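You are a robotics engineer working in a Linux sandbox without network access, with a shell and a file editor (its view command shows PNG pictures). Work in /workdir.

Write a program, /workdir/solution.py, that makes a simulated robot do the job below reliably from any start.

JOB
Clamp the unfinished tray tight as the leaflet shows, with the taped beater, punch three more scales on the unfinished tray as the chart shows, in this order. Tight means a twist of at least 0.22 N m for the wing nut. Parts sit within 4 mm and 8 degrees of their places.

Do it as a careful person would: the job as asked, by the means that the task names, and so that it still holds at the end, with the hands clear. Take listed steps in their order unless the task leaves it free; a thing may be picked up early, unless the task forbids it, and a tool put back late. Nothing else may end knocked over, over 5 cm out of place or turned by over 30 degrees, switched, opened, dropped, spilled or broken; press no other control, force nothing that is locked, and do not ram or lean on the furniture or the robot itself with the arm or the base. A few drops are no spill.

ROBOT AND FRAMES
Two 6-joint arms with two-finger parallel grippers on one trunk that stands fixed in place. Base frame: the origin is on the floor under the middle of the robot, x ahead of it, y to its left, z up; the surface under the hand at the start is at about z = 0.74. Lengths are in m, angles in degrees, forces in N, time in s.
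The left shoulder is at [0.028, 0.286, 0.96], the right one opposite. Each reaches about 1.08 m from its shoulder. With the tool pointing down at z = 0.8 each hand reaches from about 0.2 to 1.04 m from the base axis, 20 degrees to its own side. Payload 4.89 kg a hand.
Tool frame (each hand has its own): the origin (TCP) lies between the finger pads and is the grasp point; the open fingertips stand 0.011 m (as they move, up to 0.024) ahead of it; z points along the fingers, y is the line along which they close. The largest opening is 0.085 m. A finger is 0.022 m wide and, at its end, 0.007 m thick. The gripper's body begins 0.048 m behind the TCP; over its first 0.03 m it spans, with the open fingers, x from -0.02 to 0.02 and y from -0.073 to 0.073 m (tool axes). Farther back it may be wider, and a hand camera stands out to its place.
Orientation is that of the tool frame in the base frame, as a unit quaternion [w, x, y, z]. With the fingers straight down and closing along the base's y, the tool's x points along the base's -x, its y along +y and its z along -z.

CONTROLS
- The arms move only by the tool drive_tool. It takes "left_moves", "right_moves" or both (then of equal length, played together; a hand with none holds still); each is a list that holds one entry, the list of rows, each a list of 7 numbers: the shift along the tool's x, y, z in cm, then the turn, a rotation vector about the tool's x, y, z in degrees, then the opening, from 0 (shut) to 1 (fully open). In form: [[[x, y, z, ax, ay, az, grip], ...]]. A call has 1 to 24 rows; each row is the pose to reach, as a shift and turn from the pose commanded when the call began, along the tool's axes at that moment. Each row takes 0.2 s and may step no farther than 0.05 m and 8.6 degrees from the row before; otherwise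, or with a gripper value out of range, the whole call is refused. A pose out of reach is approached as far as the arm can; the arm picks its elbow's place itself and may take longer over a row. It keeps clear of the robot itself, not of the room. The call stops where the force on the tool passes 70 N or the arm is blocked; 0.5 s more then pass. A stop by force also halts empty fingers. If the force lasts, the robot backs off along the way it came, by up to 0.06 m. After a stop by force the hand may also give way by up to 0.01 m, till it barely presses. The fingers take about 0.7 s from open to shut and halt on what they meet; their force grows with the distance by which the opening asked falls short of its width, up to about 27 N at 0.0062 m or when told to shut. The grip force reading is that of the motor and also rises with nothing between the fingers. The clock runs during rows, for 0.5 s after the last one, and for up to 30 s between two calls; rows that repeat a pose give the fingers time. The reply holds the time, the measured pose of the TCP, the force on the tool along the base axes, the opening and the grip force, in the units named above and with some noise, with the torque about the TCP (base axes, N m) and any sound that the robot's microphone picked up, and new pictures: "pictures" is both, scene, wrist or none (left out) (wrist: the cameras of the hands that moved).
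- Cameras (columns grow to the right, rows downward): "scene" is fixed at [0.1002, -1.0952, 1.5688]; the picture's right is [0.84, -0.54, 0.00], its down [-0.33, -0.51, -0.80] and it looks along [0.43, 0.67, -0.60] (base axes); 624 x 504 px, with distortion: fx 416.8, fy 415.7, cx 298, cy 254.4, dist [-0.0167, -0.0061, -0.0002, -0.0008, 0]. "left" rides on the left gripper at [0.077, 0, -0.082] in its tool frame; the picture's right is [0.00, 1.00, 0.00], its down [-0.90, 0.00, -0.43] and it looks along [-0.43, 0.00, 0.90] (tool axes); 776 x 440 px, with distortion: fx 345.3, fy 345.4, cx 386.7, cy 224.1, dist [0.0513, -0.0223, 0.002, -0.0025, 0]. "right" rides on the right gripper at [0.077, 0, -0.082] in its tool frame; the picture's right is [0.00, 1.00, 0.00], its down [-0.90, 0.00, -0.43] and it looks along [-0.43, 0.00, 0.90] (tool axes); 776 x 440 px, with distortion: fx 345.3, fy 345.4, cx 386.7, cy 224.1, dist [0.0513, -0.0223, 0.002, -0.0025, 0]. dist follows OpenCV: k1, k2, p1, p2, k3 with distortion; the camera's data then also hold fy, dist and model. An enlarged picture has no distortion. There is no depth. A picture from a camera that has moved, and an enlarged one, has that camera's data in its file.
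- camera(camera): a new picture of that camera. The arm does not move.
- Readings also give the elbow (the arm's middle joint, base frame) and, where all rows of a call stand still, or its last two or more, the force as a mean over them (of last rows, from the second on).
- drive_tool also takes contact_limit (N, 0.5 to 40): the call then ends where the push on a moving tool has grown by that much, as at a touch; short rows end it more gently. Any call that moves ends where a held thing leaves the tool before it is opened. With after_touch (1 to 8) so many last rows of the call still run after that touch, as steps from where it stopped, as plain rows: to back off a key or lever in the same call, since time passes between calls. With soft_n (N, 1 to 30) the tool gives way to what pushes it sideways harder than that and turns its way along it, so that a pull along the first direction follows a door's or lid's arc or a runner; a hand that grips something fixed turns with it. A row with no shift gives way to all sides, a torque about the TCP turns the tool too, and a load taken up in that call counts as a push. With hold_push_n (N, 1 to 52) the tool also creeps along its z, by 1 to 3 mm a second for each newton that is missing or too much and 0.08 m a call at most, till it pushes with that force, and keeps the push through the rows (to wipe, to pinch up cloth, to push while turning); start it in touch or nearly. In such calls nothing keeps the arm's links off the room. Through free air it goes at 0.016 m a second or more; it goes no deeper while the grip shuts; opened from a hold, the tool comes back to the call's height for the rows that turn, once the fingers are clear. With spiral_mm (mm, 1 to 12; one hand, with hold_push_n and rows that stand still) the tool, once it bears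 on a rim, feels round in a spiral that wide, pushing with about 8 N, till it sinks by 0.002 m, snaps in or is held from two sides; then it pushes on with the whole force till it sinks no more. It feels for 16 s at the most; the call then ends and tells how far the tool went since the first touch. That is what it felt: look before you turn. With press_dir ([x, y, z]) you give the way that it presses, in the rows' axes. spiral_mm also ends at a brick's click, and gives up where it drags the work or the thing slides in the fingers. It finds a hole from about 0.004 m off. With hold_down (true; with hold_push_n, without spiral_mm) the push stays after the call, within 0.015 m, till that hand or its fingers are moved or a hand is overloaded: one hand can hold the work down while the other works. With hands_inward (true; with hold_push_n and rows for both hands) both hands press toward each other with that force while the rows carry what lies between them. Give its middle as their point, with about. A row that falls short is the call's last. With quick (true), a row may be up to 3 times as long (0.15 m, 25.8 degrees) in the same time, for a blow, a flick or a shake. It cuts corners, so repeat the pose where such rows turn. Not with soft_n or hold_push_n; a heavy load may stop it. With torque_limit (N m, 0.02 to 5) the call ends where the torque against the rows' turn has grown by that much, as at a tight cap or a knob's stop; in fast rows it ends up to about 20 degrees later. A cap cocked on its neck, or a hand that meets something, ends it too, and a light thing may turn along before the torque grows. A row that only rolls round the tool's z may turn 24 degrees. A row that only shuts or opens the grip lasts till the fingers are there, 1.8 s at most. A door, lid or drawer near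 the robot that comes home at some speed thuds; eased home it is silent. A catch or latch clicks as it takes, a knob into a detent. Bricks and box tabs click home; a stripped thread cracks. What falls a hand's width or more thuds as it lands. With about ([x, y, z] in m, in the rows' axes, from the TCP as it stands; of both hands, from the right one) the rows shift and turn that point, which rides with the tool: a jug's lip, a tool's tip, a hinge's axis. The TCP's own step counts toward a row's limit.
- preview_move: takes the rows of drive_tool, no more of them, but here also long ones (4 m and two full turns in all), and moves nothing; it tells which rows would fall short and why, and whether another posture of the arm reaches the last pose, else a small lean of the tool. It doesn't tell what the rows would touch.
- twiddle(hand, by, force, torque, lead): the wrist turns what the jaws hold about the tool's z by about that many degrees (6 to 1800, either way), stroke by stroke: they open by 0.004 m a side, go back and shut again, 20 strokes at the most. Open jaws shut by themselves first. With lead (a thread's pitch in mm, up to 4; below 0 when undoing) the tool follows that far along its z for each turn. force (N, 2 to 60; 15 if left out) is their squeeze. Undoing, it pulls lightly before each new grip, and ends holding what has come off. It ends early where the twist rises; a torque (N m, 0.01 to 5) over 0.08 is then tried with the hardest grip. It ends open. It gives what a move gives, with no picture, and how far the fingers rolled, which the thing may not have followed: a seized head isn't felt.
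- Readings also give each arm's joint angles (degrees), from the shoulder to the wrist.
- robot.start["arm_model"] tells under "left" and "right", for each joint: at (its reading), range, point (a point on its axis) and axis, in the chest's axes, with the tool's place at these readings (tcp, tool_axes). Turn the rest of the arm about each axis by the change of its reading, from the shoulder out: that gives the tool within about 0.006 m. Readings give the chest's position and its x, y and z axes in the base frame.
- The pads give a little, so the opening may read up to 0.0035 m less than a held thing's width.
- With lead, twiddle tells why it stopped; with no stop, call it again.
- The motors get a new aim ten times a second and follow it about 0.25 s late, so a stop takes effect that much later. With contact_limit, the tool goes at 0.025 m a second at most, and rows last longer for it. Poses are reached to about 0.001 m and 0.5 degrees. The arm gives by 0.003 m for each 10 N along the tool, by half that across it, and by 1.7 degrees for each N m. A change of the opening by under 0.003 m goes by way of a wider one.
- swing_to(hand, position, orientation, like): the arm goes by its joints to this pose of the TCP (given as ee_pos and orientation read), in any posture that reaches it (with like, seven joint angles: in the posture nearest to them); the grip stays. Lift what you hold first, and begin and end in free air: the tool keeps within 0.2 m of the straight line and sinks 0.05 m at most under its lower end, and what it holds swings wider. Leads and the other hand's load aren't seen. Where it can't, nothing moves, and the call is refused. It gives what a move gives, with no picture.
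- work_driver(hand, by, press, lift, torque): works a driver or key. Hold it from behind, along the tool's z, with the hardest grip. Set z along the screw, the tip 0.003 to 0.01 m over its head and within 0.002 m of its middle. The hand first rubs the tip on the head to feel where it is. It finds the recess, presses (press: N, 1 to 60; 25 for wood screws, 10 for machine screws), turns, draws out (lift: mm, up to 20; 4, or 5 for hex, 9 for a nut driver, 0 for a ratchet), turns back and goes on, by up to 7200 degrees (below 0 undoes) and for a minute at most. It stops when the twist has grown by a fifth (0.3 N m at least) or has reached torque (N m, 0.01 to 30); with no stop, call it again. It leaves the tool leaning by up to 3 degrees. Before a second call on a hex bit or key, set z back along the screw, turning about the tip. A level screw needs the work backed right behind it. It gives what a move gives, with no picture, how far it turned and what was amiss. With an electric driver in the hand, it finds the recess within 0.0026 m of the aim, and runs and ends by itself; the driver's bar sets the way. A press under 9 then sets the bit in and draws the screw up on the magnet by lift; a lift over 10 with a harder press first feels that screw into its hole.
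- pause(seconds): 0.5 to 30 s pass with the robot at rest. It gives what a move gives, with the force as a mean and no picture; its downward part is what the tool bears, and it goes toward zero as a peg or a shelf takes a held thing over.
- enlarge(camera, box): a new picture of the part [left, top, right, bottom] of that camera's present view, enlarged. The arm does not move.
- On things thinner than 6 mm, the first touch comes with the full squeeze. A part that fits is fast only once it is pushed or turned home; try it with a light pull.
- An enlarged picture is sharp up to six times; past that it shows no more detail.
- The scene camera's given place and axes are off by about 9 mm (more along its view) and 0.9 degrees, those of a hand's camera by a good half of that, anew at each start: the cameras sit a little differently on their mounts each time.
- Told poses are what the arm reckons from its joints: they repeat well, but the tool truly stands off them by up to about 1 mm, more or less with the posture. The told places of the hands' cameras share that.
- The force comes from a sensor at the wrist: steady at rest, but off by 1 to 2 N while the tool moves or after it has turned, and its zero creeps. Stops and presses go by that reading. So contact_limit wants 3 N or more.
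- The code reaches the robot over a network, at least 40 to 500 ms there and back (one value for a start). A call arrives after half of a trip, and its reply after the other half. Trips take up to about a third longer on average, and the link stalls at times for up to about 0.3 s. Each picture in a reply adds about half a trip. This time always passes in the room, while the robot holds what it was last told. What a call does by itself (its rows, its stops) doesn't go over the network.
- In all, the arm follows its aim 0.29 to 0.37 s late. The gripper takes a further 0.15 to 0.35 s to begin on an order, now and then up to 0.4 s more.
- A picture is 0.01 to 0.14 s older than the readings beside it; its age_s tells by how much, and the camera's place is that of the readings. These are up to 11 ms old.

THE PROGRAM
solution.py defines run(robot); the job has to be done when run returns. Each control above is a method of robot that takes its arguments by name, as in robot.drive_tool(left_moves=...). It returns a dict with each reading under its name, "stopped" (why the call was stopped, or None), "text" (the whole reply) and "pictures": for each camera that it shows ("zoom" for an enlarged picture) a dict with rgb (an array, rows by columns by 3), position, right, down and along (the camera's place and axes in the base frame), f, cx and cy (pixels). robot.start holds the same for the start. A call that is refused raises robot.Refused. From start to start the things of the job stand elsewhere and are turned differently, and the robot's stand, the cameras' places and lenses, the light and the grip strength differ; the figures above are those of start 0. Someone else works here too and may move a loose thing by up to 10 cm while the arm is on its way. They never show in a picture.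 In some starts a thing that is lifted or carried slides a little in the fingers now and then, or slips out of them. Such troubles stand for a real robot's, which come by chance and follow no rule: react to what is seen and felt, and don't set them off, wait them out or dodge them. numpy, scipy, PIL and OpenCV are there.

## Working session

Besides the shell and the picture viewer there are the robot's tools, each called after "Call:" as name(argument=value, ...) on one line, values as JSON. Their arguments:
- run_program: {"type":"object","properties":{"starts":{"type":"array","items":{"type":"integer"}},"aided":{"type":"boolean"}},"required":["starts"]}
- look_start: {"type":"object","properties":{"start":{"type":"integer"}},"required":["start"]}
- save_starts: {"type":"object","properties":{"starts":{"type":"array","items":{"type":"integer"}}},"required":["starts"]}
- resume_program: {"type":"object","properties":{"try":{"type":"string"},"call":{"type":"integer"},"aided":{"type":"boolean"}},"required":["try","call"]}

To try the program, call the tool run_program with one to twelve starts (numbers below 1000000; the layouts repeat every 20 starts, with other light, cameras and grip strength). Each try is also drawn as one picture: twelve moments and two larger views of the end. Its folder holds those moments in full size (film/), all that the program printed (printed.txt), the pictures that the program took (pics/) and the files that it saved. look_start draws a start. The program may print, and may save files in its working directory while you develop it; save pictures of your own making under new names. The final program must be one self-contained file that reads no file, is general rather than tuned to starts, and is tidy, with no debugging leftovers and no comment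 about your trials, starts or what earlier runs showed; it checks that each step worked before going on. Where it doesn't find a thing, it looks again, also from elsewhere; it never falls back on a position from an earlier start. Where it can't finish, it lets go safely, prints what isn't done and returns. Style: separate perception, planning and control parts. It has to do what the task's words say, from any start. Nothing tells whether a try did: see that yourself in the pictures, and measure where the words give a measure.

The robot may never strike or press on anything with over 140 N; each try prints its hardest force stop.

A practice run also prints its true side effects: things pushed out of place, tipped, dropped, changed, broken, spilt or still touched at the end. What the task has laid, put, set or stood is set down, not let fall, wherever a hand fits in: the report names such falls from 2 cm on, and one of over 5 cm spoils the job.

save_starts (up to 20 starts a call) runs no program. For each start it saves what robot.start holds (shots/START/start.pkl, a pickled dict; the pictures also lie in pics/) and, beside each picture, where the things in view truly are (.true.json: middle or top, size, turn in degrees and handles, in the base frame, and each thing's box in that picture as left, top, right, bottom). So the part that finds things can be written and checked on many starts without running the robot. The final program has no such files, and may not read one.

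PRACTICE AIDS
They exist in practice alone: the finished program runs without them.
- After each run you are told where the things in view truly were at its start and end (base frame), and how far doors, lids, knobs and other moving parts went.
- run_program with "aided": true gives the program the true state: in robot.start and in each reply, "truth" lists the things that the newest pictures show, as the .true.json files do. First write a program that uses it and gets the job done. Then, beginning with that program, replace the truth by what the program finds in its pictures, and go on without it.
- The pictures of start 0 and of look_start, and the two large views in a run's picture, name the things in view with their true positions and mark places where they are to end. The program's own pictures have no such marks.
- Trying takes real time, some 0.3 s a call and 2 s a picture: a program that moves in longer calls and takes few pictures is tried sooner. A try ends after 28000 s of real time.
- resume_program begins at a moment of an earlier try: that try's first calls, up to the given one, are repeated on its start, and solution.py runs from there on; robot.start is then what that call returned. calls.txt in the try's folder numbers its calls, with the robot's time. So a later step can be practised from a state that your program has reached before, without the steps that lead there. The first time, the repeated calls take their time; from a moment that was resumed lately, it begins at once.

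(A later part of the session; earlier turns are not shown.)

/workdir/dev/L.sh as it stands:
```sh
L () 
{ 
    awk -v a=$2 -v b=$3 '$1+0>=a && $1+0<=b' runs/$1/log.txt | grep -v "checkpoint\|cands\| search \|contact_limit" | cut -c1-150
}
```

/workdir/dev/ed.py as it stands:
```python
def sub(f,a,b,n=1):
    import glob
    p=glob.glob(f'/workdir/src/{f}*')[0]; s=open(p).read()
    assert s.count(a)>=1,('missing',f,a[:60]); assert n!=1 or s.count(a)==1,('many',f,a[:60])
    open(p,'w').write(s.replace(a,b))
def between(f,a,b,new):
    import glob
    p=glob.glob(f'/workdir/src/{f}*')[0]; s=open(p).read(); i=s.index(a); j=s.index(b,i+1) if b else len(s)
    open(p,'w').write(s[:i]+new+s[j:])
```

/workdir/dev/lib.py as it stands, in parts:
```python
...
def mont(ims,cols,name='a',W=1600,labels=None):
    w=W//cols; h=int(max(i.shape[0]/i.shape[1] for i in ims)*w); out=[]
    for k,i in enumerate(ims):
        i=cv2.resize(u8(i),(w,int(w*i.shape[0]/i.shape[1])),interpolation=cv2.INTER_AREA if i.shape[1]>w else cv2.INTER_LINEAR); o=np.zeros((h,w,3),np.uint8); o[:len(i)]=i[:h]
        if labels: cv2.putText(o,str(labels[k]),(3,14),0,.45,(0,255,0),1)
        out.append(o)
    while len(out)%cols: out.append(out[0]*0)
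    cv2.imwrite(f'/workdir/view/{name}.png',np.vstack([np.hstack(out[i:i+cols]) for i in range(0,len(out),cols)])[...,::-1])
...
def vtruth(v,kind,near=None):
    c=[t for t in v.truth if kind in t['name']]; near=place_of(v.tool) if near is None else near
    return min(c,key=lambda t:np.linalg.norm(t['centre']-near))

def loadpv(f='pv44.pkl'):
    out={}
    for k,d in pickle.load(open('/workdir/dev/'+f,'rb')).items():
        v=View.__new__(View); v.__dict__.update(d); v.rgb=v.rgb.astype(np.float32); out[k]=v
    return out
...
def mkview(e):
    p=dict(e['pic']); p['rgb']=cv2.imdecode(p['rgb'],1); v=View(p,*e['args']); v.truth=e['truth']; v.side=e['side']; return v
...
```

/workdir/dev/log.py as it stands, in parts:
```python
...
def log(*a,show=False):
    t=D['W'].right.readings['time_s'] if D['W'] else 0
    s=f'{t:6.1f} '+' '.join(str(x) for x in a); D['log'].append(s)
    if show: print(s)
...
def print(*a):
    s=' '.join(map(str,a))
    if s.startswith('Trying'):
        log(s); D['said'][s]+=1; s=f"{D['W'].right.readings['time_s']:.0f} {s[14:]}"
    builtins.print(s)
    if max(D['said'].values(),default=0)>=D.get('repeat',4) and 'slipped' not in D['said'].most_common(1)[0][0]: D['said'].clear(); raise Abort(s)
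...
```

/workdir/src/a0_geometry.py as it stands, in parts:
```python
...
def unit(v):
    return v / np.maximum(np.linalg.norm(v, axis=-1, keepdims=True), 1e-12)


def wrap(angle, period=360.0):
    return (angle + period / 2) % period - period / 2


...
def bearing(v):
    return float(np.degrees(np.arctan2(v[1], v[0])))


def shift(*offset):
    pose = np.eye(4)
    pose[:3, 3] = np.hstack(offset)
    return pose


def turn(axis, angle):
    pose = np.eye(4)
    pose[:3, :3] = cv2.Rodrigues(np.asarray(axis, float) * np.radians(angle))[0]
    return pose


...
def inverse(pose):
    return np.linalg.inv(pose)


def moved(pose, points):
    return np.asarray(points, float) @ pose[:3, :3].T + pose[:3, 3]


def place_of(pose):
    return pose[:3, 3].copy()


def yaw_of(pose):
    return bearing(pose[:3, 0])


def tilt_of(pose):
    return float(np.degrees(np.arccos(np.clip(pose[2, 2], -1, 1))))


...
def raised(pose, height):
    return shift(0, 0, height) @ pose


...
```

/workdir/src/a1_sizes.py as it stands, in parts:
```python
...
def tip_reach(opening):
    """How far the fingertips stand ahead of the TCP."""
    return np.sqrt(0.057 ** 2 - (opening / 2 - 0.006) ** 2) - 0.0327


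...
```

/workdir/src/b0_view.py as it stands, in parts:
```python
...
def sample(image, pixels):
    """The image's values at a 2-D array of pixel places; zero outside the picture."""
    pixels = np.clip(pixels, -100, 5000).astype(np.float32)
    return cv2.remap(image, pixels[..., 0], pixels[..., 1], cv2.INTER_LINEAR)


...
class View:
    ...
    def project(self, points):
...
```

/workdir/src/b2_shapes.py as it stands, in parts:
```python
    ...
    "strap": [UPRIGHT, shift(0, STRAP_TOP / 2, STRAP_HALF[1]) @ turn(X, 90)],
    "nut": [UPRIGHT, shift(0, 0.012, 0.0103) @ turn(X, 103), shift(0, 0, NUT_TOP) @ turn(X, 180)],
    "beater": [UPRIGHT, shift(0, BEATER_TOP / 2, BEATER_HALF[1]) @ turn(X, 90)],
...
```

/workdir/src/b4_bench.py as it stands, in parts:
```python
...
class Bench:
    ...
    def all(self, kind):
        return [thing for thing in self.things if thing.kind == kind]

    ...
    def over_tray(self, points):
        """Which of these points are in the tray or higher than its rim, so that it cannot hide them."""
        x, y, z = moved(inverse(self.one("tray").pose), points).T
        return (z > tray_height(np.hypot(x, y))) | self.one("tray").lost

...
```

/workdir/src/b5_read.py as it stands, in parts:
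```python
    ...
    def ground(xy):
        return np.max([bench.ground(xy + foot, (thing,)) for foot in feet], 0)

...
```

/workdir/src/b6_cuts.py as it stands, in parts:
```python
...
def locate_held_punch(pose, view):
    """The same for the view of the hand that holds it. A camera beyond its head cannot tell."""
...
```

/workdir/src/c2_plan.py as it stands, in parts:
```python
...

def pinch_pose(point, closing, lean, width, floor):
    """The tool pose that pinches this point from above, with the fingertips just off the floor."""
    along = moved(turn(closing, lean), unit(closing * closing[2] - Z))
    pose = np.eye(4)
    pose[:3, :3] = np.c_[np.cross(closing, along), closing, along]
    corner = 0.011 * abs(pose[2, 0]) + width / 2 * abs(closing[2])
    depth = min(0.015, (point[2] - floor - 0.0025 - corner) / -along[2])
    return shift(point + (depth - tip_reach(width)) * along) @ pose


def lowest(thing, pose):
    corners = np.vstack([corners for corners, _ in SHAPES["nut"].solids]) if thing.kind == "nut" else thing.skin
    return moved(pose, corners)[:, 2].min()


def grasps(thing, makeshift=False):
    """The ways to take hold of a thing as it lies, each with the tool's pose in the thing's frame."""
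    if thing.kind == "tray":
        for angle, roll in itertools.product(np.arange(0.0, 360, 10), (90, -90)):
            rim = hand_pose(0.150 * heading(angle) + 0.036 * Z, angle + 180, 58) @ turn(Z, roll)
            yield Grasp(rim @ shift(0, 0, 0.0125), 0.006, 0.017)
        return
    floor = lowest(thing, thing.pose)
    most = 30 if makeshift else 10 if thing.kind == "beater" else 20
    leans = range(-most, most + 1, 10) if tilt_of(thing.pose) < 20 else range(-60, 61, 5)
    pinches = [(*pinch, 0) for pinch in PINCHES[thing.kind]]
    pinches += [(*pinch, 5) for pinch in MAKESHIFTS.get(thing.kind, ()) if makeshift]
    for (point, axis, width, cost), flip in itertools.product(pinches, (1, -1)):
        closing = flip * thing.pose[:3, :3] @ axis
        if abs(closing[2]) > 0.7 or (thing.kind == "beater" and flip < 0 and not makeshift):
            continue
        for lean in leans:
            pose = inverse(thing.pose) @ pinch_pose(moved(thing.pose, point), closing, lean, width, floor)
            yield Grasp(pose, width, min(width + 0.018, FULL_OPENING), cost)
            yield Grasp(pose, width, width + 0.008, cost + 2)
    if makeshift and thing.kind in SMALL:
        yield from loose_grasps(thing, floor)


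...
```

```bash
cd /workdir; cat dev/log.py dev/x4.py; cat dev/lib.py | head -150
```

```text
# ================= DEV ONLY =================
import pickle, time, traceback
np.set_printoptions(precision=4,suppress=True,linewidth=200)
D=dict(n=0,views={},truth=[],log=[],W=None)
def log(*a,show=False):
    t=D['W'].right.readings['time_s'] if D['W'] else 0
    s=f'{t:6.1f} '+' '.join(str(x) for x in a); D['log'].append(s)
    if show: print(s)
def ps(T): return f'({T[0,3]*1000:.1f},{T[1,3]*1000:.1f},{T[2,3]*1000:.1f} y{yaw_of(T):.1f} t{tilt_of(T):.1f})'
def terr(th):
    c=[t for t in D['truth'] if th.kind in t['name']]
    if not c: return 'no truth'
    t=min(c,key=lambda t:np.linalg.norm(t['centre']-th.middle()))
    return f"err{((th.middle()-t['centre'])*1000).round(1)} yaw{wrap(yaw_of(th.pose)-t['yaw'],180 if th.kind in('nut','strap') else 360):.1f} tilt {tilt_of(th.pose):.1f}/{t['tilt']}"
class Spy:
    def __init__(s,r): s.r=r; s.start=r.start; s.Refused=r.Refused
    def __getattr__(s,n):
        def f(**k):
            if D.get('over'): raise Abort('time')
            D['n']+=1; o=getattr(s.r,n)(**k)
            if o.get('time_s',0)>D.get('cap',2600): D['over']=1
            if n in('camera','enlarge'): D['truth']=o.get('truth') or []; D['pic']=list(o['pictures'].values())[0]
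            ex=[l for l in o['text'].split('\n') if l.startswith('heard')]
            if o.get('stopped') or ex: log('   call',D['n'],[x for x in k if 'moves' not in x],(o['stopped'] or '')[:110],ex or '')
            return o
        return f
def patch(cls,name,after=None,before=None):
    f=getattr(cls,name)
    def g(*a,**k):
        if before: before(*a,**k)
        r=None
        try: r=f(*a,**k); return r
        except Trouble as e: r='!'+str(e); raise
        finally:
            if after: after(r,*a,**k)
    setattr(cls,name,g)
def keep(v,h,*a,**k):
    p=dict(D['pic']); p['rgb']=cv2.imencode('.png',np.asarray(p['rgb'],np.uint8))[1]
    D['views'][D['n']]=dict(pic=p,args=(h.reading('ee_pos'),h.width,h.mount,h.wood),side=h.side,truth=D['truth'],things=[(t.kind,t.pose) for t in D['W'].bench.things] if D['W'].bench else [])
patch(Worker,'__init__',lambda r,w,*a:D.update(W=w))
patch(Hand,'view',keep)
patch(Worker,'survey',lambda r,w:log('survey',r,*[f'{t.kind}{"LOST" if t.lost else ps(t.pose)}' for t in w.bench.things],'fronts',(np.percentile(w.bench.fronts,[0,100])-w.bench.board[0,3]).round(3)))
patch(Worker,'measure_studs',lambda r,w:log('studs',r,*map(ps,w.bench.studs),ps(w.bench.board)))
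patch(Worker,'confirm',lambda r,w,h,t:log(' confirm',D['n'],t.kind,f'{D.get("score",0):.2f}',ps(t.pose),terr(t),r or ''))
patch(Worker,'look_at_load',lambda r,w,h:log(' load',D['n'],h.load.kind,'slid',(1000*(h.hold-D['hold'])[:3,3]).round(1),f'{apart(h.hold,D["hold"])[1]:.1f}',terr(h.load)),lambda w,h:D.update(hold=h.hold))
patch(Worker,'seize',lambda r,w,h,t,g:log('take',D['n'],t.kind,ps(h.pose),'w',h.width,'cost',g.cost,r or ''))
patch(Worker,'put',lambda r,w,h,g,*a:log('put',D['n'],ps(g),r or ''))
patch(Worker,'search',lambda r,w,h,t:log('search',D['n'],t.kind,ps(t.pose),terr(t),r or ''))
patch(Hand,'touch',lambda r,h,g,*a,**k:log('  touch',r,'left',(1000*(h.pose-g)[:3,3]).round(1),'F',h.reading('ft_force')))
patch(Clamping,'reach_nut',lambda r,c,n,*a:log(' nut',D['n'],r,terr(n)))
patch(Clamping,'run_down',lambda r,c,n,s:log('run_down',D['n'],r,f'{(n.pose[2,3]-s[2,3])*1000:.1f}'))
patch(Clamping,'tighten',lambda r,c,n,s,m:log('tighten',D['n'],r,m,'|',*D.pop('tq',[])))
def _dr(r,h,ch,*a,**k):
    if h.opening==.028 and len(ch)>2: D.setdefault('tq',[]).append(f"{yaw_of(h.pose):.0f}:{h.reading('ft_torque')[2]:.2f}")
    elif k.get('torque_limit'): log('  roll',f'{yaw_of(h.pose):.1f}','w',h.width,'F',h.reading('ft_force'),'T',h.reading('ft_torque'))
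patch(Hand,'drive',_dr)
_refit=recheck
def recheck(*a,**k):
    r=_refit(*a,**k); D['score']=r[0]; return r
_run=run
def run(robot):
    t0=time.process_time()
    try: (globals().get('experiment') or _run)(Spy(robot))
    except Abort: log('ABORT',show=True)
    except Exception as e: log('EXC',traceback.format_exc()); print('EXC',traceback.extract_tb(e.__traceback__)[-1].name,repr(e)[:150])
    log('end calls',D['n'],f'cpu {time.process_time()-t0:.0f}',show=True)
    open('log.txt','w').write('\n'.join(D['log'])+'\n'); pickle.dump(D['views'],open('views.pkl','wb')); pickle.dump(D['states'],open('states.pkl','wb'))
patch(Worker,'inspect',lambda r,w,h,t,g:log(' inspect',D['n'],t.kind,f'{D.get("score",0):.2f}','LOST' if t.lost else ps(t.pose),terr(t),r or ''))
_examine=examine
def examine(*a,**k):
    r=_examine(*a,**k); D['score']=r[0]; return r
import builtins,collections
D['said']=collections.Counter(); D['states']={}
class Abort(BaseException): pass
def print(*a):
    s=' '.join(map(str,a))
    if s.startswith('Trying'):
        log(s); D['said'][s]+=1; s=f"{D['W'].right.readings['time_s']:.0f} {s[14:]}"
    builtins.print(s)
    if max(D['said'].values(),default=0)>=D.get('repeat',4) and 'slipped' not in D['said'].most_common(1)[0][0]: D['said'].clear(); raise Abort(s)
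def checkpoint(name):
    w=D['W']; b=dict(w.bench.__dict__); b['things']=[dict(kind=t.kind,home=t.home,pose=t.pose,held=t.held,lost=t.lost) for t in w.bench.things]; b.pop('grid'); b['inland']=b['inland']>0
    D['states'][name]=dict(n=D['n'],bench=b,hands={h.side:dict(opening=h.opening,mount=h.mount,wood=h.wood,hold=h.hold,held_width=h.held_width,load=h.load and h.load.kind) for h in(w.left,w.right)})
    log('== checkpoint',name,D['n'])
for _n in('lay_tray','start_nuts','tighten_nuts'): patch(Clamping,_n,lambda r,c,_n=_n:checkpoint(_n))
_cand=candidates
def candidates(b,t,v,r):
    F=_cand(b,t,v,r)
    if t.kind in SMALL: log(' cands',D['n'],*[f'{s:.2f}{ps(p)}' for s,p in F[:3]]); checkpoint('search%d'%D['n'])
    return F
_lp=locate_punch
def locate_punch(pose,view,slot):
    r=_lp(pose,view,slot); t=Thing('punch',r[1]); L=D['W'].left
    D['views'][D['n']]['extra']=dict(holder=L.pose,width=L.width,slot=slot)
    log(' punch',D['n'],f'{r[0]:.2f}','off',(1000*(inverse(slot)@r[1])[:3,3]).round(1),'moved',(1000*(r[1]-pose)[:3,3]@slot[:3,:3]).round(1),'tie',(1000*(view.pose-view.tool@CAMERA@D['W'].right.mount)[:2,3]).round(1),terr(t),'F',L.reading('ft_force'))
    return r
_cw=cut_width
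def cut_width(v,s):
    r=_cw(v,s); log(' cut',D['n'],f'{r*1000:.2f}'); D['views'][D['n']].setdefault('extra',dict(cut=s)); return r
patch(Punching,'strike',lambda r,p,s:log('strike',D['n'],r or ''))
patch(Punching,'take_tools',lambda r,p:checkpoint('tools%d'%D['n']))
_rs=read_spin
def read_spin(p,v):
    r=_rs(p,v); log(' spin',D['n'],r); D['views'][D['n']]['extra']=dict(spin=r); return r
def drop_on_way(w,hand,goal,rng,lo=.25):
    way=w.route(hand,goal); poses=[]
    for a,b in zip((hand.pose,*way),way): poses+=hand.arm.glide(a,b,.03,place_of(hand.hold))
    d=np.r_[0,np.cumsum([level_gap(place_of(a),place_of(b)) for a,b in zip(poses,poses[1:])])]
    k=min(np.searchsorted(d,d[-1]*rng.uniform(lo,1)),len(poses)-1); th=hand.load
    hand.follow(poses[:max(k-2,1)]); here=inverse(hand.pose); rest=(poses[max(k-2,1):]+[poses[-1]]*6)[:6]; rest=[raised(p,poses[k][2,3]-p[2,3]) for p in rest]
    th.pose=rest[3]@hand.hold; hand.forget_load(lost=True); hand.opening=min(.085,hand.width+.02); hand.drive([here@p for p in rest]); hand.move(raised(hand.pose,.05))
def experiment(robot):
    rng=np.random.default_rng(int(robot.start['pictures']['scene']['rgb'].astype(int).sum()))
    w=Worker(robot); w.persist(look_over,w,tries=3); A=actions(w); P=A[8].__self__; put=Worker.put; D['repeat']=5
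    def bad(w,hand,goal,opening):
        th=hand.load
        if th.kind in('strap','nut') and goal[2,3]>.81 and not hasattr(th,'was'):
            th.was=1; drop_on_way(w,hand,raised(goal,entry_height(w.bench,th,goal)+.012)@inverse(hand.hold),rng,.2); raise Trouble('slipped*')
        return put(w,hand,goal,opening)
    Worker.put=bad; A[0](); A[1]()
    for a in A[2:4]:
        try: a()
        except Trouble as e: print('FAILED',e); w.free_hands()
    try:
        for k in range(2):
            w.persist(lambda:(w.persist(P.house_punch),P.take_punch()),recover=P.put_tools_down)
            try: drop_on_way(w,w.left,raised(P.tray.pose@slot_pose(2,-8),.04)@inverse(w.left.hold),rng,0.25)
            except Trouble as e: log('x',e)
            log('DROP punch',show=True)
        w.persist(P.house_punch)
    except Trouble as e: print('FAILED',e)
    w.stand_back()
import glob,pickle,time,sys,os
import numpy as np
np.set_printoptions(precision=4,suppress=True,linewidth=170)
for _f in sorted(glob.glob('/workdir/src/*.py')): exec(compile(open(_f).read(),_f,'exec'))
S37=[20,21,22,23,26,29,30,31,32,33,35,38]
def raw37(s): return pickle.load(open(f'/workdir/runs/037_start{s}/o.pkl','rb'))
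def load37(s):
    d=raw37(s); m=pickle.load(open(f'/workdir/runs/037_start{s}/mount.pkl','rb'))
    return {n:View(p,p['tool'][:3,3],p['width'],m['left' if n in('l0','l1') else 'right']) for n,p in d.items() if n!='truth'},d
def u8(a,lo=0,hi=255):
    a=np.clip((np.asarray(a,float)-lo)/(hi-lo)*255,0,255).astype(np.uint8); return np.ascontiguousarray(np.dstack([a]*3) if a.ndim==2 else a)
def mont(ims,cols,name='a',W=1600,labels=None):
    w=W//cols; h=int(max(i.shape[0]/i.shape[1] for i in ims)*w); out=[]
    for k,i in enumerate(ims):
        i=cv2.resize(u8(i),(w,int(w*i.shape[0]/i.shape[1])),interpolation=cv2.INTER_AREA if i.shape[1]>w else cv2.INTER_LINEAR); o=np.zeros((h,w,3),np.uint8); o[:len(i)]=i[:h]
        if labels: cv2.putText(o,str(labels[k]),(3,14),0,.45,(0,255,0),1)
        out.append(o)
    while len(out)%cols: out.append(out[0]*0)
    cv2.imwrite(f'/workdir/view/{name}.png',np.vstack([np.hstack(out[i:i+cols]) for i in range(0,len(out),cols)])[...,::-1])
def dots(im,px,c=(0,255,0),r=1):
    for p in np.reshape(px,(-1,2)):
        if abs(p).max()<5000: cv2.circle(im,(int(p[0]*16),int(p[1]*16)),int(r*16),c,-1,cv2.LINE_AA,4)
    return im
def load37(s):
    d=raw37(s); m=pickle.load(open(f'/workdir/runs/037_start{s}/mount.pkl','rb'))
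    V={n:View(p,p['tool'][:3,3],p['width'],m['left' if n in('l0','l1') else 'right']) for n,p in d.items() if n!='truth'}
    w=wood_tint([V[f'r{i}'] for i in range(8)]); wl=wood_tint([V['l0'],V['l1']])
    for n,v in V.items(): v.wood=wl if n in('l0','l1') else w
    return V,d
def tpose(t): return shift(t['centre'][:2],t['foot_top_z'][0])@turn(Z,t['yaw'])
def draw(v,shape,pose,im=None,c=(0,255,0),r=1,crop=None):
    im=u8(v.rgb*(.6+.4*v.clear[...,None])) if im is None else im; P=[]
    for cue,p,n in shape.outline(pose,v): P.append(v.project(moved(pose,p))); dots(im,P[-1],c,r)
    if crop and P:
        P=np.vstack(P); m=(P.min(0)+P.max(0))/2; h=int(np.ptp(P,axis=0).max()*crop); im=cv2.getRectSubPix(im,(h,h),tuple(map(float,m)))
    return im
import json
def true_bench(s):
    th={}
    for c in ['scene','left','right']:
        for t in json.load(open(f'/workdir/shots/{s}/pics/000_{c}.true.json'))['things']: th[(t['name'],str(t.get('centre')))]=t
    T=[t for t in th.values() if t['name'].split()[-1] in BULKS]
    P=[t for t in T if 'punch' in t['name']]
    if not P: return None,None
    P=P[0]['centre']; B=shift(P[0]-.184,P[1]-.16,TABLE); g=Grid(*BENCH,.005); x,y=g.xy[...,0],g.xy[...,1]
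    b=Bench(B,g,(x>B[0,3]-.2)&(x<B[0,3]+.58)&(y<B[1,3]+.34)); b.block=shift(P[:2],TABLE); b.things=[Thing(t['name'].split()[-1],tpose(t)) for t in T]
    b.note_tall_things((x>B[0,3]+.58)|((x>B[0,3]+.36)&(abs(y-B[1,3])<.22)))
    return b,pickle.load(open(f'/workdir/shots/{s}/start.pkl','rb'))
def runviews(run,s):
    d=pickle.load(open(f'/workdir/runs/{run:03d}_start{s}/views.pkl','rb')); out={}
    for n,e in d.items():
        p=dict(e['pic']); p['rgb']=cv2.imdecode(p['rgb'],1); v=View(p,*e['args']); v.truth=e['truth']; v.things=e['things']; v.side=e['side']; v.extra=e.get('extra'); out[n]=v
    return out
def vtruth(v,kind,near=None):
    c=[t for t in v.truth if kind in t['name']]; near=place_of(v.tool) if near is None else near
    return min(c,key=lambda t:np.linalg.norm(t['centre']-near))

def loadpv(f='pv44.pkl'):
    out={}
    for k,d in pickle.load(open('/workdir/dev/'+f,'rb')).items():
        v=View.__new__(View); v.__dict__.update(d); v.rgb=v.rgb.astype(np.float32); out[k]=v
    return out
def survey_views(run,s):
    V=runviews(run,s); sv=list(V.values())[:10]; st=pickle.load(open(f'/workdir/runs/{run:03d}_start{s}/states.pkl','rb'))
    ms={}
    for n,e in pickle.load(open(f'/workdir/runs/{run:03d}_start{s}/views.pkl','rb')).items():
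        if e['args'][2] is not None: ms.setdefault(e['side'],e['args'][2:])
    sv=[v for v in sv if v.side in ms]
    for v in sv: v.wood=ms[v.side][1]; v.set_mount(ms[v.side][0])
    return sv,st,V
def state_bench(run,s,name='tighten_nuts'):
    d=dict(pickle.load(open(f'/workdir/runs/{run:03d}_start{s}/states.pkl','rb'))[name]['bench']); b=Bench(d['board'],Grid(*BENCH,.005),d.pop('inland'))
    T=d.pop('things'); b.__dict__.update(d)
    for t in T: b.things.append(Thing(t['kind'],t['pose'])); b.things[-1].home=t['home']
    return b
def arms(s):
    st=pickle.load(open(f'/workdir/shots/{s%20}/start.pkl','rb')); return Arm('left',st),Arm('right',st)

def mkview(e):
    p=dict(e['pic']); p['rgb']=cv2.imdecode(p['rgb'],1); v=View(p,*e['args']); v.truth=e['truth']; v.side=e['side']; return v
def mkbench(d):
    d=dict(d); b=Bench(d['board'],Grid(*BENCH,.005),d.pop('inland')); T=d.pop('things'); b.__dict__.update(d)
    for t in T: b.things.append(Thing(t['kind'],t['pose'])); b.things[-1].home=t['home']
    return b
_DR={}
def drop(i,f='drops46.pkl'):
    if f not in _DR: _DR[f]=pickle.load(open('/workdir/dev/'+f,'rb'))
    c=_DR[f][i]; b=mkbench(c['state']['bench']); th=b.things[c['state']['index']]; th.lost=True
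    return b,th,[mkview(e) for e in c['far']],[mkview(e) for e in c['near']],c['state']['truth']
def crop(v,p,r,im=None):
    h=int(2*r/v.pixel_size(p)); return cv2.getRectSubPix(u8(v.rgb) if im is None else im,(h,h),tuple(map(float,v.project(p))))
```

```bash
cd /workdir; cat src/b4_bench.py; cat dev/ed.py
```

```text
# ---- What is known of the bench -------------------------------------------------------

BULKS = {"pad": (PAD_OUTER, PAD_OUTER, PAD_TOP), "tray": (TRAY_RADIUS, TRAY_RADIUS, TRAY_TOP),
         "strap": (*STRAP_HALF, STRAP_TOP), "nut": (NUT_SPAN / 2, 0.0105, NUT_TOP),
         "beater": (*BEATER_HALF, BEATER_TOP), "punch": (SLEEVE_RADIUS, SLEEVE_RADIUS, PUNCH_LENGTH)}
CARD_HEIGHT, LEAFLET_SLOPE = 0.28, 0.35


def lattice(spans, counts):
    return box(*[np.linspace(*span, count) for span, count in zip(spans, counts)])


def as_balls(points):
    return np.c_[points, np.zeros(len(points))]


def moved_balls(pose, balls):
    return np.c_[moved(pose, balls[:, :3]), balls[:, 3]]


def is_standing(kind, pose):
    return kind == "punch" and tilt_of(pose) < 18


def lies_loose(kind, pose):
    return kind in SMALL and not is_standing(kind, pose)


class Thing:
    """A loose thing: where it was at first, and where it was last seen."""

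    def __init__(self, kind, pose):
        self.kind, self.home, self.pose = kind, pose, pose
        self.held = self.handled = self.lost = self.fallen = False
        self.failed_grasps = []
        half_x, half_y, height = BULKS[kind]
        if kind in ROUND:
            self.skin = lathe(*itertools.product(np.linspace(0.02, half_x, 8), (0, height)), count=40)
        else:
            self.skin = lattice(((-half_x, half_x), (-half_y, half_y), (0, height)), (15, 3, 5))

    def middle(self):
        return moved(self.pose, BULKS[self.kind][2] / 2 * Z)


class Bench:
    """What is known of the bench: the table, the board with its fittings, the loose things, the wall."""

    def __init__(self, board, grid, top):
        self.board, self.grid = board, grid
        self.studs = [board @ shift(0, side * STUD_Y, STUD_TOP) for side in (1, -1)]
        self.block = None
        self.things = []
        self.other_arm = np.zeros((0, 4))
        self.inland = cv2.distanceTransform(np.pad(top, 1).astype(np.uint8), cv2.DIST_L2, 5)[1:-1, 1:-1]
        self.fronts = np.full(len(top), grid.xy[0, -1, 0])

    def all(self, kind):
        return [thing for thing in self.things if thing.kind == kind]

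    def one(self, kind):
        return self.all(kind)[0]

    def after(self, changes):
        """The bench as it will be once these things are at other poses (None: in the hand)."""
        future = copy.copy(self)
        future.things = [thing for thing in self.things if thing not in changes]
        future.things += [Thing(thing.kind, pose) for thing, pose in changes.items() if pose is not None]
        return future

    def with_arm(self, balls):
        """The bench with the other arm over it."""
        crowded = copy.copy(self)
        crowded.other_arm = balls
        return crowded

    def from_edge(self, points):
        """How far these points are inside the table's edge."""
        return map_coordinates(self.inland.T, self.grid.cells(np.atleast_2d(points)).T, order=1) * self.grid.cell

    def note_tall_things(self, hidden):
        """Behind the board, whatever hides the table and is not a known thing is a card or the wall."""
        points = self.grid.points(TABLE + 0.005).reshape(-1, 3)
        unknown = (self.gaps(points) > 0.03) & (points[:, 0] > self.board[0, 3] + 0.2)
        tall = cv2.morphologyEx((hidden & unknown.reshape(hidden.shape)).astype(np.uint8),
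                                cv2.MORPH_OPEN, np.ones((5, 5)))
        on_table = self.inland.max(1) * self.grid.cell > 0.04
        fronts = np.where(tall > 0, self.grid.xy[..., 0], self.fronts[:, None]).min(1)
        wall = np.percentile(fronts[on_table], 60)
        self.fronts = minimum_filter1d(np.where(on_table, np.minimum(fronts, wall), wall), 9)

    def front(self, y):
        return np.interp(y, self.grid.xy[:, 0, 1], self.fronts)

    def blocks(self, without=()):
        """All that stands on the table: (pose, half length, half width, height, form)."""
        blocks = [(self.board, *BOARD_HALF, BOARD_TOP, "box")]
        blocks += [(self.board @ turn(Z, angle) @ shift(0.102, 0, 0), 0.008, 0.008, BOARD_TOP + 0.016, "box")
                   for angle in (45, 135, 225, 315)]
        for side in (1, -1):
            blocks += [(self.board @ shift(0, side * STUD_Y, 0), 0.008, 0.008, STUD_TOP, "post"),
                       (self.board @ shift(0, side * HEEL_Y, 0), 0.019, 0.011, HEEL_TOP, "box")]
        if self.block is not None:
            blocks.append((self.block, BLOCK_HALF, BLOCK_HALF, BLOCK_TOP, "box"))
        return blocks + [(thing.pose, *BULKS[thing.kind], thing.kind)
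                         for thing in self.things if not thing.held and thing not in without]

    def gaps(self, points, without=(), height_gain=1.0):
        """Each point's distance from the nearest thing on the table, below zero inside one."""
        least = np.full(len(points), np.inf)
        for pose, half_x, half_y, top, form in self.blocks(without):
            x, y, z = ((points - pose[:3, 3]) @ pose[:3, :3]).T
            sides, bottom = (abs(x) - half_x, abs(y) - half_y), 0.0
            if form in ("post", "pad", "tray"):
                radius = np.hypot(x, y)
                sides = radius - half_x, (PAD_INNER if form == "pad" else -1.0) - radius
                if form == "tray":
                    top = tray_height(radius + 0.006)
                    bottom = tray_height(radius) - tray_height(0)
            beyond = np.array([*sides, np.maximum(z - top, bottom - z) * height_gain])
            outside = np.sqrt((np.maximum(beyond, 0) ** 2).sum(0))
            least = np.minimum(least, outside + np.minimum(beyond.max(0), 0))
        return least

    def room(self, balls, without=()):
        """The least room round these balls. Heights are sure, so room under a point counts fourfold."""
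        (x, y, z), radii = balls[:, :3].T, balls[:, 3]
        gain = np.where(radii > 0, 1.0, 4.0)
        slope = LEAFLET_SLOPE * (abs(y - self.board[1, 3]) < 0.3)
        card = np.maximum(self.front(y) + slope * (z - TABLE) - x, z - TABLE - CARD_HEIGHT)
        arm = (cdist(balls[:, :3], self.other_arm[:, :3]) - self.other_arm[:, 3]).min(1, initial=np.inf)
        rooms = [(z - TABLE) * gain, card, self.fronts.max() - x, arm, self.gaps(balls[:, :3], without, gain)]
        return float((np.min(rooms, 0) - radii).min())

    def vacant(self, points, without=()):
        """Which of these points are over the table and in no known thing."""
        flat = [thing for thing in self.things if thing.kind in ROUND or thing.lost]
        return ((points[:, 2] > self.ground(points[:, :2], without)) & (self.from_edge(points) > 0)
                & (self.gaps(points, (*flat, *without)) > 0) & (points[:, 0] < self.front(points[:, 1])))

    def over_tray(self, points):
        """Which of these points are in the tray or higher than its rim, so that it cannot hide them."""
        x, y, z = moved(inverse(self.one("tray").pose), points).T
        return (z > tray_height(np.hypot(x, y))) | self.one("tray").lost

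    def sees(self, eye, point):
        """Whether nothing large stands between the eye and a place."""
        sight = point + np.outer(np.arange(0.025, 0.2, 0.004), unit(eye - point))
        return self.gaps(sight, [thing for thing in self.things if thing.lost or thing.kind in SMALL]).min() > 0.004

    def ground(self, xy, without=()):
        """The height of what a thing would lie on at these places."""
        points = np.concatenate([xy, np.zeros_like(xy[..., :1])], -1)
        on_board = (abs(moved(inverse(self.board), points)[..., :2]) < BOARD_HALF).all(-1)
        heights = TABLE + BOARD_TOP * on_board
        for thing in self.things:
            if thing.kind in ROUND and not thing.held and thing not in without:
                radius = np.linalg.norm(xy - thing.pose[:2, 3], axis=-1)
                inner, top = (0, tray_height(radius)) if thing.kind == "tray" else (PAD_INNER, PAD_TOP)
                covered = (radius >= inner) & (radius < BULKS[thing.kind][0])
                heights = np.maximum(heights, covered * (thing.pose[2, 3] + top))
        return heights


def sub(f,a,b,n=1):
    import glob
    p=glob.glob(f'/workdir/src/{f}*')[0]; s=open(p).read()
    assert s.count(a)>=1,('missing',f,a[:60]); assert n!=1 or s.count(a)==1,('many',f,a[:60])
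    open(p,'w').write(s.replace(a,b))
def between(f,a,b,new):
    import glob
    p=glob.glob(f'/workdir/src/{f}*')[0]; s=open(p).read(); i=s.index(a); j=s.index(b,i+1) if b else len(s)
    open(p,'w').write(s[:i]+new+s[j:])
```

```bash
cd /workdir; sed -n 55,129p src/b3_small.py
```

```text
    found = []
    for pose in attitudes(kind, np.degrees(6 * cell / min(size, 0.035))):
        scores = np.mean([sample(edges.match(shift(middle) @ pose, reach), offset)[0]
                          for edges, offset in zip(seen, offsets)], 0)
        found.append((scores.max(), shift(places[scores.argmax()]) @ pose))
    return ranked(found)[:count]


def crispness(kind, poses, views, cell=0.0006):
    """For each of some poses close together, the share of its outline that shows as a sharp edge."""
    seen = [Edges(view, SHAPES[kind], middle_of(kind, poses[0]), 0.07, cell, 1) for view in views]
    return [float(np.mean([edges.match(pose) for edges in seen])) for pose in poses]


def masked_views(bench, thing, views, over_tray):
    """The views less the known things that are like this one, and less the tray or just its rim."""
    masked, tray = [copy.copy(view) for view in views], bench.one("tray")
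    for view, whole in zip(masked, views):
        view.clear = np.ones_like(whole.clear)
        if not tray.lost:
            view.hide(tray.pose, [lathe((TRAY_RADIUS, TRAY_TOP), (0.125, 0.018), count=72)], 0.001)
        if over_tray:
            fill_hull(view.clear, view.project(moved(tray.pose, on_tray(ring(0.148, 0, 72)))), 1)
        for other in bench.all(thing.kind):
            if other is not thing and not other.lost:
                view.hide(other.pose, [corners for corners, _ in SHAPES[other.kind].solids], 0.002)
        view.clear *= whole.clear
    return masked


def resting_places(bench, thing, places):
    """Those of the places where a fallen part's middle can be: close to something, and inside nothing."""
    gaps = np.minimum(bench.gaps(places, [other for other in bench.things if other is thing or other.lost]),
                      places[:, 2] - TABLE)
    on_table = (bench.from_edge(places) > 0) & (places[:, 0] < bench.front(places[:, 1]) + 0.02)
    on_stud = cdist(places[:, :2], [stud[:2, 3] for stud in bench.studs]).min(1) < 0.01
    return places[((gaps > 0.001) | on_stud) & (gaps < 0.026) & on_table]


def small_candidates(bench, thing, views, region):
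    """Where in this region a small part may lie or lean: (score, pose), the best first."""
    found, kind, shape = [], thing.kind, SHAPES[thing.kind]
    tile = lattice(((0, 0.069), (0, 0.069), (0.006, 0.126)), (24, 24, 25))
    for over_tray in (False, True):
        seen, rough = masked_views(bench, thing, views, over_tray), []
        for corner in Grid(*region, 0.072).points(TABLE).reshape(-1, 3):
            coloured = colour_map(seen, shape.solids[0][1], corner + tile[None])[0] > 0.3
            places = resting_places(bench, thing, corner + tile[coloured & (bench.over_tray(corner + tile) == over_tray)])
            rough += sweep(kind, seen, places, 0.0018, 1) if len(places) > 5 else []
        for score, pose in ranked(rough)[:10]:
            pose = fit(shape, pose, seen, SHARP, FREE)
            found.append(((score + crispness(kind, [pose], seen, 0.0012)[0]) / 2, pose))
    return [entry for entry in ranked(found) if entry[0] > SURE[kind] - 0.06]


def at_rest(bench, thing, pose):
    """The level way of lying on the ground that is nearest to this pose."""
    rest = max(RESTS[thing.kind], key=lambda rest: rest[2, :3] @ pose[2, :3])
    lying, middle = turn(Z, yaw_of(pose @ inverse(rest))) @ rest, middle_of(thing.kind, pose)
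    return shift((middle - middle_of(thing.kind, lying))[:2], bench.ground(middle[:2])) @ lying


def locate_small(bench, thing, point, views):
    """From close views, how a small part lies near a point: (score, pose)."""
    kind, shape = thing.kind, SHAPES[thing.kind]
    views = masked_views(bench, thing, views, bench.over_tray(point))
    places = np.vstack([point, resting_places(bench, thing, point + lattice([(-0.02, 0.02)] * 3, [27] * 3))])
    poses = [fit(shape, pose, views, SHARP, FREE) for _, pose in sweep(kind, views, places, 0.001, 10)]
    score, pose = ranked(zip(crispness(kind, poses, views), poses))[0]
    if kind == "punch":
        pose = pose @ turn(Z, bearing(-pose[2, :3]))
    level = fit(shape, at_rest(bench, thing, pose), views, SHARP)
    return ranked([(score, pose), (crispness(kind, [level], views)[0] + 0.04, level)])[0]
```

```bash
cd /workdir/dev; cat > e1.py <<'EOF'
from ed import *
between('c2','def pinch_pose','def lowest','''def pinch_pose(point, closing, lean, width, floor):
    """The tool pose that pinches this point with the fingers over the floor: a low one with the pads' corners."""
    along = moved(turn(closing, lean), unit(closing * closing[2] - Z))
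    across = np.cross(closing, along)
    spare = point[2] - floor - width / 2 * abs(closing[2])
    inset = min(0.011, spare / max(2 * abs(across[2]), 1e-6))
    depth = min(0.015, (spare - inset * abs(across[2])) / -along[2])
    pose = shift(point + (depth - tip_reach(width)) * along + min(0.011 - inset, 0.011) * np.sign(across[2]) * across)
    pose[:3, :3] = np.c_[across, closing, along]
    return pose


''')
sub('c2','''    floor = lowest(thing, thing.pose)
''','''    floor = lowest(thing, thing.pose) + (0.0025 if tilt_of(thing.pose) < 20 else 0.001)
''')
sub('b2','shift(0, 0.012, 0.0103)','shift(0, 0.012, 0.011)')
sub('b3_small','''    if kind == "punch":
        pose = pose @ turn(Z, bearing(-pose[2, :3]))
''','''    corners = moved(pose, np.vstack([corners for corners, _ in shape.solids]))
    gap = (corners[:, 2] - bench.ground(corners[:, :2], () if bench.over_tray(point) else bench.all("tray"))).min()
    pose = raised(pose, -gap * (abs(gap) < 0.003))
    if kind == "punch":
        pose = pose @ turn(Z, bearing(-pose[2, :3]))
''')
EOF
python e1.py; cd ..; . dev/L.sh; grep -h "take\|inspect\|Trying" runs/047_start71/log.txt | grep -i "nut" | cut -c1-170 | head -24; sed -n 1,30p dev/t27.py
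```

```text
 456.4 take 158 nut (290.8,12.7,768.6 y171.9 t179.7) w 0.0452 cost 0 
 518.0  inspect 178 nut 0.79 (410.4,-35.3,770.0 y113.6 t0.0) err[ 0.4 -0.3  0.2] yaw-0.4 tilt 0.0/0 
 543.4 take 184 nut (400.9,-13.7,805.7 y113.7 t160.1) w 0.006 cost 7 
 552.7 Trying again: the nut slipped out of the fingers.
 591.1  inspect 202 nut 0.85 (524.2,-570.6,752.2 y160.0 t104.7) err[-0.  -0.6  0.8] yaw0.0 tilt 104.7/103 
 615.4 take 209 nut (537.3,-529.8,768.2 y-117.3 t134.6) w 0.0636 cost 0 !the fingers did not close on the nut as they should
 615.4 Trying again: the fingers did not close on the nut as they should.
 659.0  inspect 224 nut 0.80 (524.0,-570.5,752.8 y160.0 t105.5) err[-0.2 -0.6  1.3] yaw-0.0 tilt 105.5/103 
 688.4 take 232 nut (533.1,-538.5,769.6 y65.9 t149.2) w 0.064 cost 0 !the fingers did not close on the nut as they should
 688.4 Trying again: the fingers did not close on the nut as they should.
 724.9  inspect 246 nut 0.83 (528.1,-576.9,752.8 y152.3 t105.5) err[-0.6 -0.8  1.3] yaw0.3 tilt 105.5/103 
 750.7 take 252 nut (537.1,-555.6,768.3 y61.6 t171.8) w 0.0456 cost 0 
 757.3 Trying again: the nut slipped out of the fingers.
 797.9  inspect 271 nut 0.87 (532.5,-568.8,752.5 y138.8 t104.5) err[-0.8 -0.4  1.2] yaw-0.2 tilt 104.5/103 
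 823.0 take 278 nut (564.4,-528.8,767.2 y-139.9 t124.8) w 0.064 cost 0 !the fingers did not close on the nut as they should
 823.0 Trying again: the fingers did not close on the nut as they should.
 862.8  inspect 293 nut 0.87 (532.5,-568.8,752.2 y138.7 t104.1) err[-0.7 -0.4  0.9] yaw-0.3 tilt 104.1/103 
 891.3 take 300 nut (550.0,-544.4,769.4 y46.8 t154.1) w 0.0636 cost 0 !the fingers did not close on the nut as they should
 891.3 Trying again: the fingers did not close on the nut as they should.
 928.9  inspect 314 nut 0.88 (531.9,-578.4,751.3 y125.1 t98.5) err[-0.2 -0.2  1.3] yaw0.1 tilt 98.5/103 
 959.6 take 321 nut (564.7,-551.1,769.8 y25.9 t134.0) w 0.064 cost 0 !the fingers did not close on the nut as they should
 959.6 Trying again: the fingers did not close on the nut as they should.
from lib import *
def chain(b,th,s):
    L,R=arms(s); sc={L:b.with_arm(arm_bulk(R,REST['right'],None)),R:b.with_arm(arm_bulk(L,REST['left'],None))}
    class W: bench=b; right=None
    goals=any_yaw(th.home,45) if th.kind=='punch' else Clamping(W).seats(th.kind,b.studs[0]); o=[]
    for step in range(4):
        r=next((a for a in((L,R) if th.kind=='punch' else (R,)) if plan_transfer(sc[a],a,th,goals)),None)
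        if r: o.append('HOME '+'LR'[r is R]); break
        rests=RESTS[th.kind]
        r=next(((a,pl) for up in (*rests[:2 if tilt_of(th.pose)>120 else 1],th.pose) for a in(R,L) for pl in [plan_transfer(sc[a],a,th,aside_goals([b],th,up),True)] if pl),None)
        if not r: o.append('STUCK'); break
        th.pose=r[1][1]; o.append('aside '+'LR'[r[0] is R]+f'{r[1][0].cost}')
    return o
def one(job):
    s,kind,seed=job; rng=np.random.default_rng(seed)
    b=state_bench(44,s); th=b.one(kind); th.held=True
    while 1:
        c=b.board[:2,3]+rng.uniform([-.19,-.25],[.25,.25]) if kind!='punch' else b.board[:2,3]+[.12,.11]+rng.normal(0,.055,2)
        tray=b.one('tray'); r=level_gap(c,place_of(tray.pose)); z=float(b.ground(c,(tray,) if r>.135 else ())); rest=RESTS[kind][rng.choice(len(RESTS[kind]),p={'nut':[.4,.5,.1],'strap':[.85,.15],'punch':[1]}[kind])]
        p=shift(c,z)@turn(Z,rng.uniform(0,360))@shift(-Thing(kind,rest).middle()[:2],0)@rest
        pts=moved(p,lattice(((0,0),(0,0),(0,.096)),(1,1,9))) if kind=='punch' else moved(p,np.vstack([k for k,_ in SHAPES[kind].solids]))
        if b.gaps(pts).min()>(.005 if kind=='punch' else -.0015): break
    th.held=False; th.pose=p; t0=time.time(); o=chain(b,th,s)
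    return kind,s,seed,(c-b.board[:2,3]).round(3),round(z,3),round(tilt_of(p)),round(bearing(p[:3,2 if kind=='punch' else 0])),o,round(time.time()-t0)
if __name__=='__main__':
    import multiprocessing as mp, collections
    J=[((0,2,5,9,13,15)[i%6],sys.argv[1],i) for i in range(int(sys.argv[2]))]
    with mp.Pool(2) as P: R=P.map(one,J,1)
    print(collections.Counter(' '.join(r[-2]) for r in R))
    for r in R:
```

```bash
cd /workdir/dev; grep -l "sp44" *.py; cat > t30.py <<'EOF'
from lib import *
S=loadpv('sp44.pkl'); print(len(S)); k=list(S)[:4]; print(k); v=S[k[0]]; print([a for a in v.__dict__])
out=[]
for d in sorted(glob.glob('/workdir/runs/04[57]_start*')):
    if not os.path.exists(d+'/views.pkl'): continue
    E=pickle.load(open(d+'/views.pkl','rb')); ns=list(E)
    for i,n in enumerate(ns):
        if 'spin' in E[n].get('extra',{}):
            out.append((d[-11:],n,E[n],E[ns[i-1]]))
            v=mkview(E[n]); p=[p for k,p in E[n]['things'] if k=='punch'][0]; t=vtruth(v,'punch')
            print(d[-11:],n,E[n]['extra'],round(wrap(t['yaw']-yaw_of(p))),t['tilt'],((t['centre']-moved(p,.048*Z))@p[:3,:3]*1000).round(1))
pickle.dump(out,open('sp47.pkl','wb'))
EOF
python t30.py
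```

```text
49
[(0, 36), (1, 36), (2, 36), (2, 46)]
['rgb', 'focal', 'middle', 'distortion', 'tool', 'opening', 'wood', 'maps', 'pose', 'clear', 'truth', 'things', 'side', 'extra']
045_start40 359 {'spin': 0} 1 3 [-2.   0.1 -0.9]
045_start41 321 {'spin': 0} 0 2 [-1.6  0.1  0.3]
045_start43 318 {'spin': 0} 0 2 [-2.4 -0.2  0.1]
045_start44 336 {'spin': 0} 0 2 [-1.3 -0.  -0.2]
045_start45 302 {'spin': 0} 0 3 [-1.5  0.7 -0.3]
045_start46 353 {'spin': 0} 1 4 [-2.9  0.8  0.1]
045_start46 530 {'spin': 0} -5 3 [-4.2 -0.2  0.9]
045_start47 356 {'spin': 0} 0 2 [-0.9 -0.5  1.1]
045_start47 430 {'spin': 180} 180 3 [ 2.3 -0.   0. ]
045_start47 459 {'spin': 0} 0 1 [-0.3 -0.2  0.9]
045_start47 623 {'spin': 180} -180 2 [1.9 0.3 0.7]
045_start53 313 {'spin': 0} 0 4 [-2.4  0.4 -2.4]
045_start53 437 {'spin': 0} 0 3 [-1.1  1.2 -3.3]
045_start53 506 {'spin': 90} 90 0 [-0.2 -0.4 -3.1]
047_start60 399 {'spin': 0} 0 2 [-2.1  0.1  1.7]
047_start60 458 {'spin': 180} 180 3 [ 2.9 -0.1  0.2]
047_start60 487 {'spin': 0} 0 3 [-1.9  0.7  1. ]
047_start69 370 {'spin': 45} 0 2 [-1.8  1.2  0.2]
047_start69 396 {'spin': -45} -44 1 [-1.6  0.4 -0.5]
047_start69 422 {'spin': 45} 1 2 [-0.9  0.5 -0.5]
047_start69 448 {'spin': -45} -55 4 [-6.2  0.4 -0.4]
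047_start69 479 {'spin': 45} 1 3 [-1.2  0.1 -0.1]
047_start69 505 {'spin': -45} -44 2 [-1.1  1.6 -0.5]
047_start69 533 {'spin': 45} 1 2 [-1.7  0.1 -0.2]
047_start69 559 {'spin': -45} -45 0 [-1.3  0.7 -0.3]
047_start69 586 {'spin': 0} 0 2 [-2.4  1.1 -0.1]
047_start69 752 {'spin': -45} -44 2 [-1.3 -0.3 -0.6]
047_start69 778 {'spin': 45} 0 3 [-1.5  0.5 -0.4]
047_start69 804 {'spin': -45} -44 1 [-1.4  0.6 -0.3]
047_start69 830 {'spin': 45} 0 1 [-0.2  1.  -0.2]
047_start69 857 {'spin': -45} -45 1 [-0.4  0.1 -1.2]
047_start69 883 {'spin': 45} 0 3 [-1.4 -0.1 -0.8]
047_start69 923 {'spin': -45} -44 1 [-0.9  0.4 -0.9]
047_start69 949 {'spin': 45} 0 2 [-1.   0.4 -0.9]
047_start69 975 {'spin': -45} -44 2 [-1.5  0.1  0.1]
047_start69 1001 {'spin': 45} 0 1 [-0.8  0.4 -0.7]
047_start69 1028 {'spin': -45} -45 2 [-2.5  0.2 -0.1]
047_start69 1056 {'spin': 0} 0 1 [-0.8  0.1 -0.5]
047_start70 362 {'spin': 0} 0 3 [-1.6  0.1  0. ]
047_start70 459 {'spin': 180} 180 2 [ 1.5 -0.3 -1.1]
047_start70 488 {'spin': 0} 0 0 [-0.3 -0.3 -0.4]
047_start72 438 {'spin': 0} 0 2 [-0.7  0.1 -7.5]
047_start72 496 {'spin': -135} -135 2 [ 2.1  0.3 -7.5]
047_start72 647 {'spin': -135} -180 0 [ 1.1  0.2 -8.3]
047_start72 748 {'spin': -135} 180 2 [ 2.6  0.1 -8. ]
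047_start73 302 {'spin': 0} 0 3 [-1.9 -0.   1.1]
047_start73 353 {'spin': 180} 179 2 [2.  0.1 0.3]
047_start73 382 {'spin': 0} 0 1 [0.4 1.  0.7]
```

```bash
cd /workdir/dev; cat >> lib.py <<'EOF'

def spinset():
    out=[]
    for d,n,a,b in pickle.load(open('/workdir/dev/sp47.pkl','rb')):
        V=[mkview(a),mkview(b)]; p=[p for k,p in b['things'] if k=='punch'][0]; p=V[0].tool@inverse(V[1].tool)@p
        out.append((d[-2:]+'.'+str(n),p,V,45*round(wrap(vtruth(V[0],'punch')['yaw']-yaw_of(p))/45)))
    for k,v in loadpv('sp44.pkl').items():
        p=[p for kk,p in v.things if kk=='punch'][0]
        try: out.append(('%d.%d'%k,p,[v],45*round(wrap(vtruth(v,'punch')['yaw']-yaw_of(p))/45)))
        except Exception: pass
    return out
EOF
cat > t31.py <<'EOF'
from lib import *
S=spinset(); print(len(S)); ims=[];L=[]
for name,p,V,t in S:
    if name in('69.370','69.396','72.438','72.647','40.359','53.506'):
        for v in V[:1]:
            s,q=locate_held_punch(p,v); print(name,t,round(s,2),(place_of(inverse(p)@q)*1000).round(1),v.rgb.shape,place_of(inverse(p)@v.pose))
            g=np.stack(np.meshgrid(np.linspace(.011,-.011,220),np.linspace(.036,-.006,420)),-1)
            ims.append(sample(v.rgb,v.project(moved(p,np.dstack([0*g[...,0],g])))) ); L.append(f'{name} {t}')
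            ims.append(np.log(ims[-1]+5)*60-90); L.append('')
mont(ims,6,labels=L,W=1320)
EOF
OMP_NUM_THREADS=1 python t31.py
```

```text
97
40.359 0 0.79 [0.  1.  0.4] (443, 776, 3) [-0.1138  0.003   0.0567]
53.506 90 0.73 [-0.   0.1  2.9] (443, 776, 3) [-0.12    0.0009  0.0521]
69.370 0 0.75 [0.  2.9 0.1] (443, 776, 3) [-0.1081  0.0104  0.052 ]
69.396 -45 0.74 [-0.   2.7  0.1] (443, 776, 3) [-0.1081  0.0093  0.053 ]
72.438 0 0.66 [-0.  -0.   7.1] (443, 776, 3) [-0.1182 -0.0027  0.057 ]
72.647 -180 0.66 [ 0.  -0.1  7.8] (443, 776, 3) [-0.1183 -0.0033  0.0573]
```

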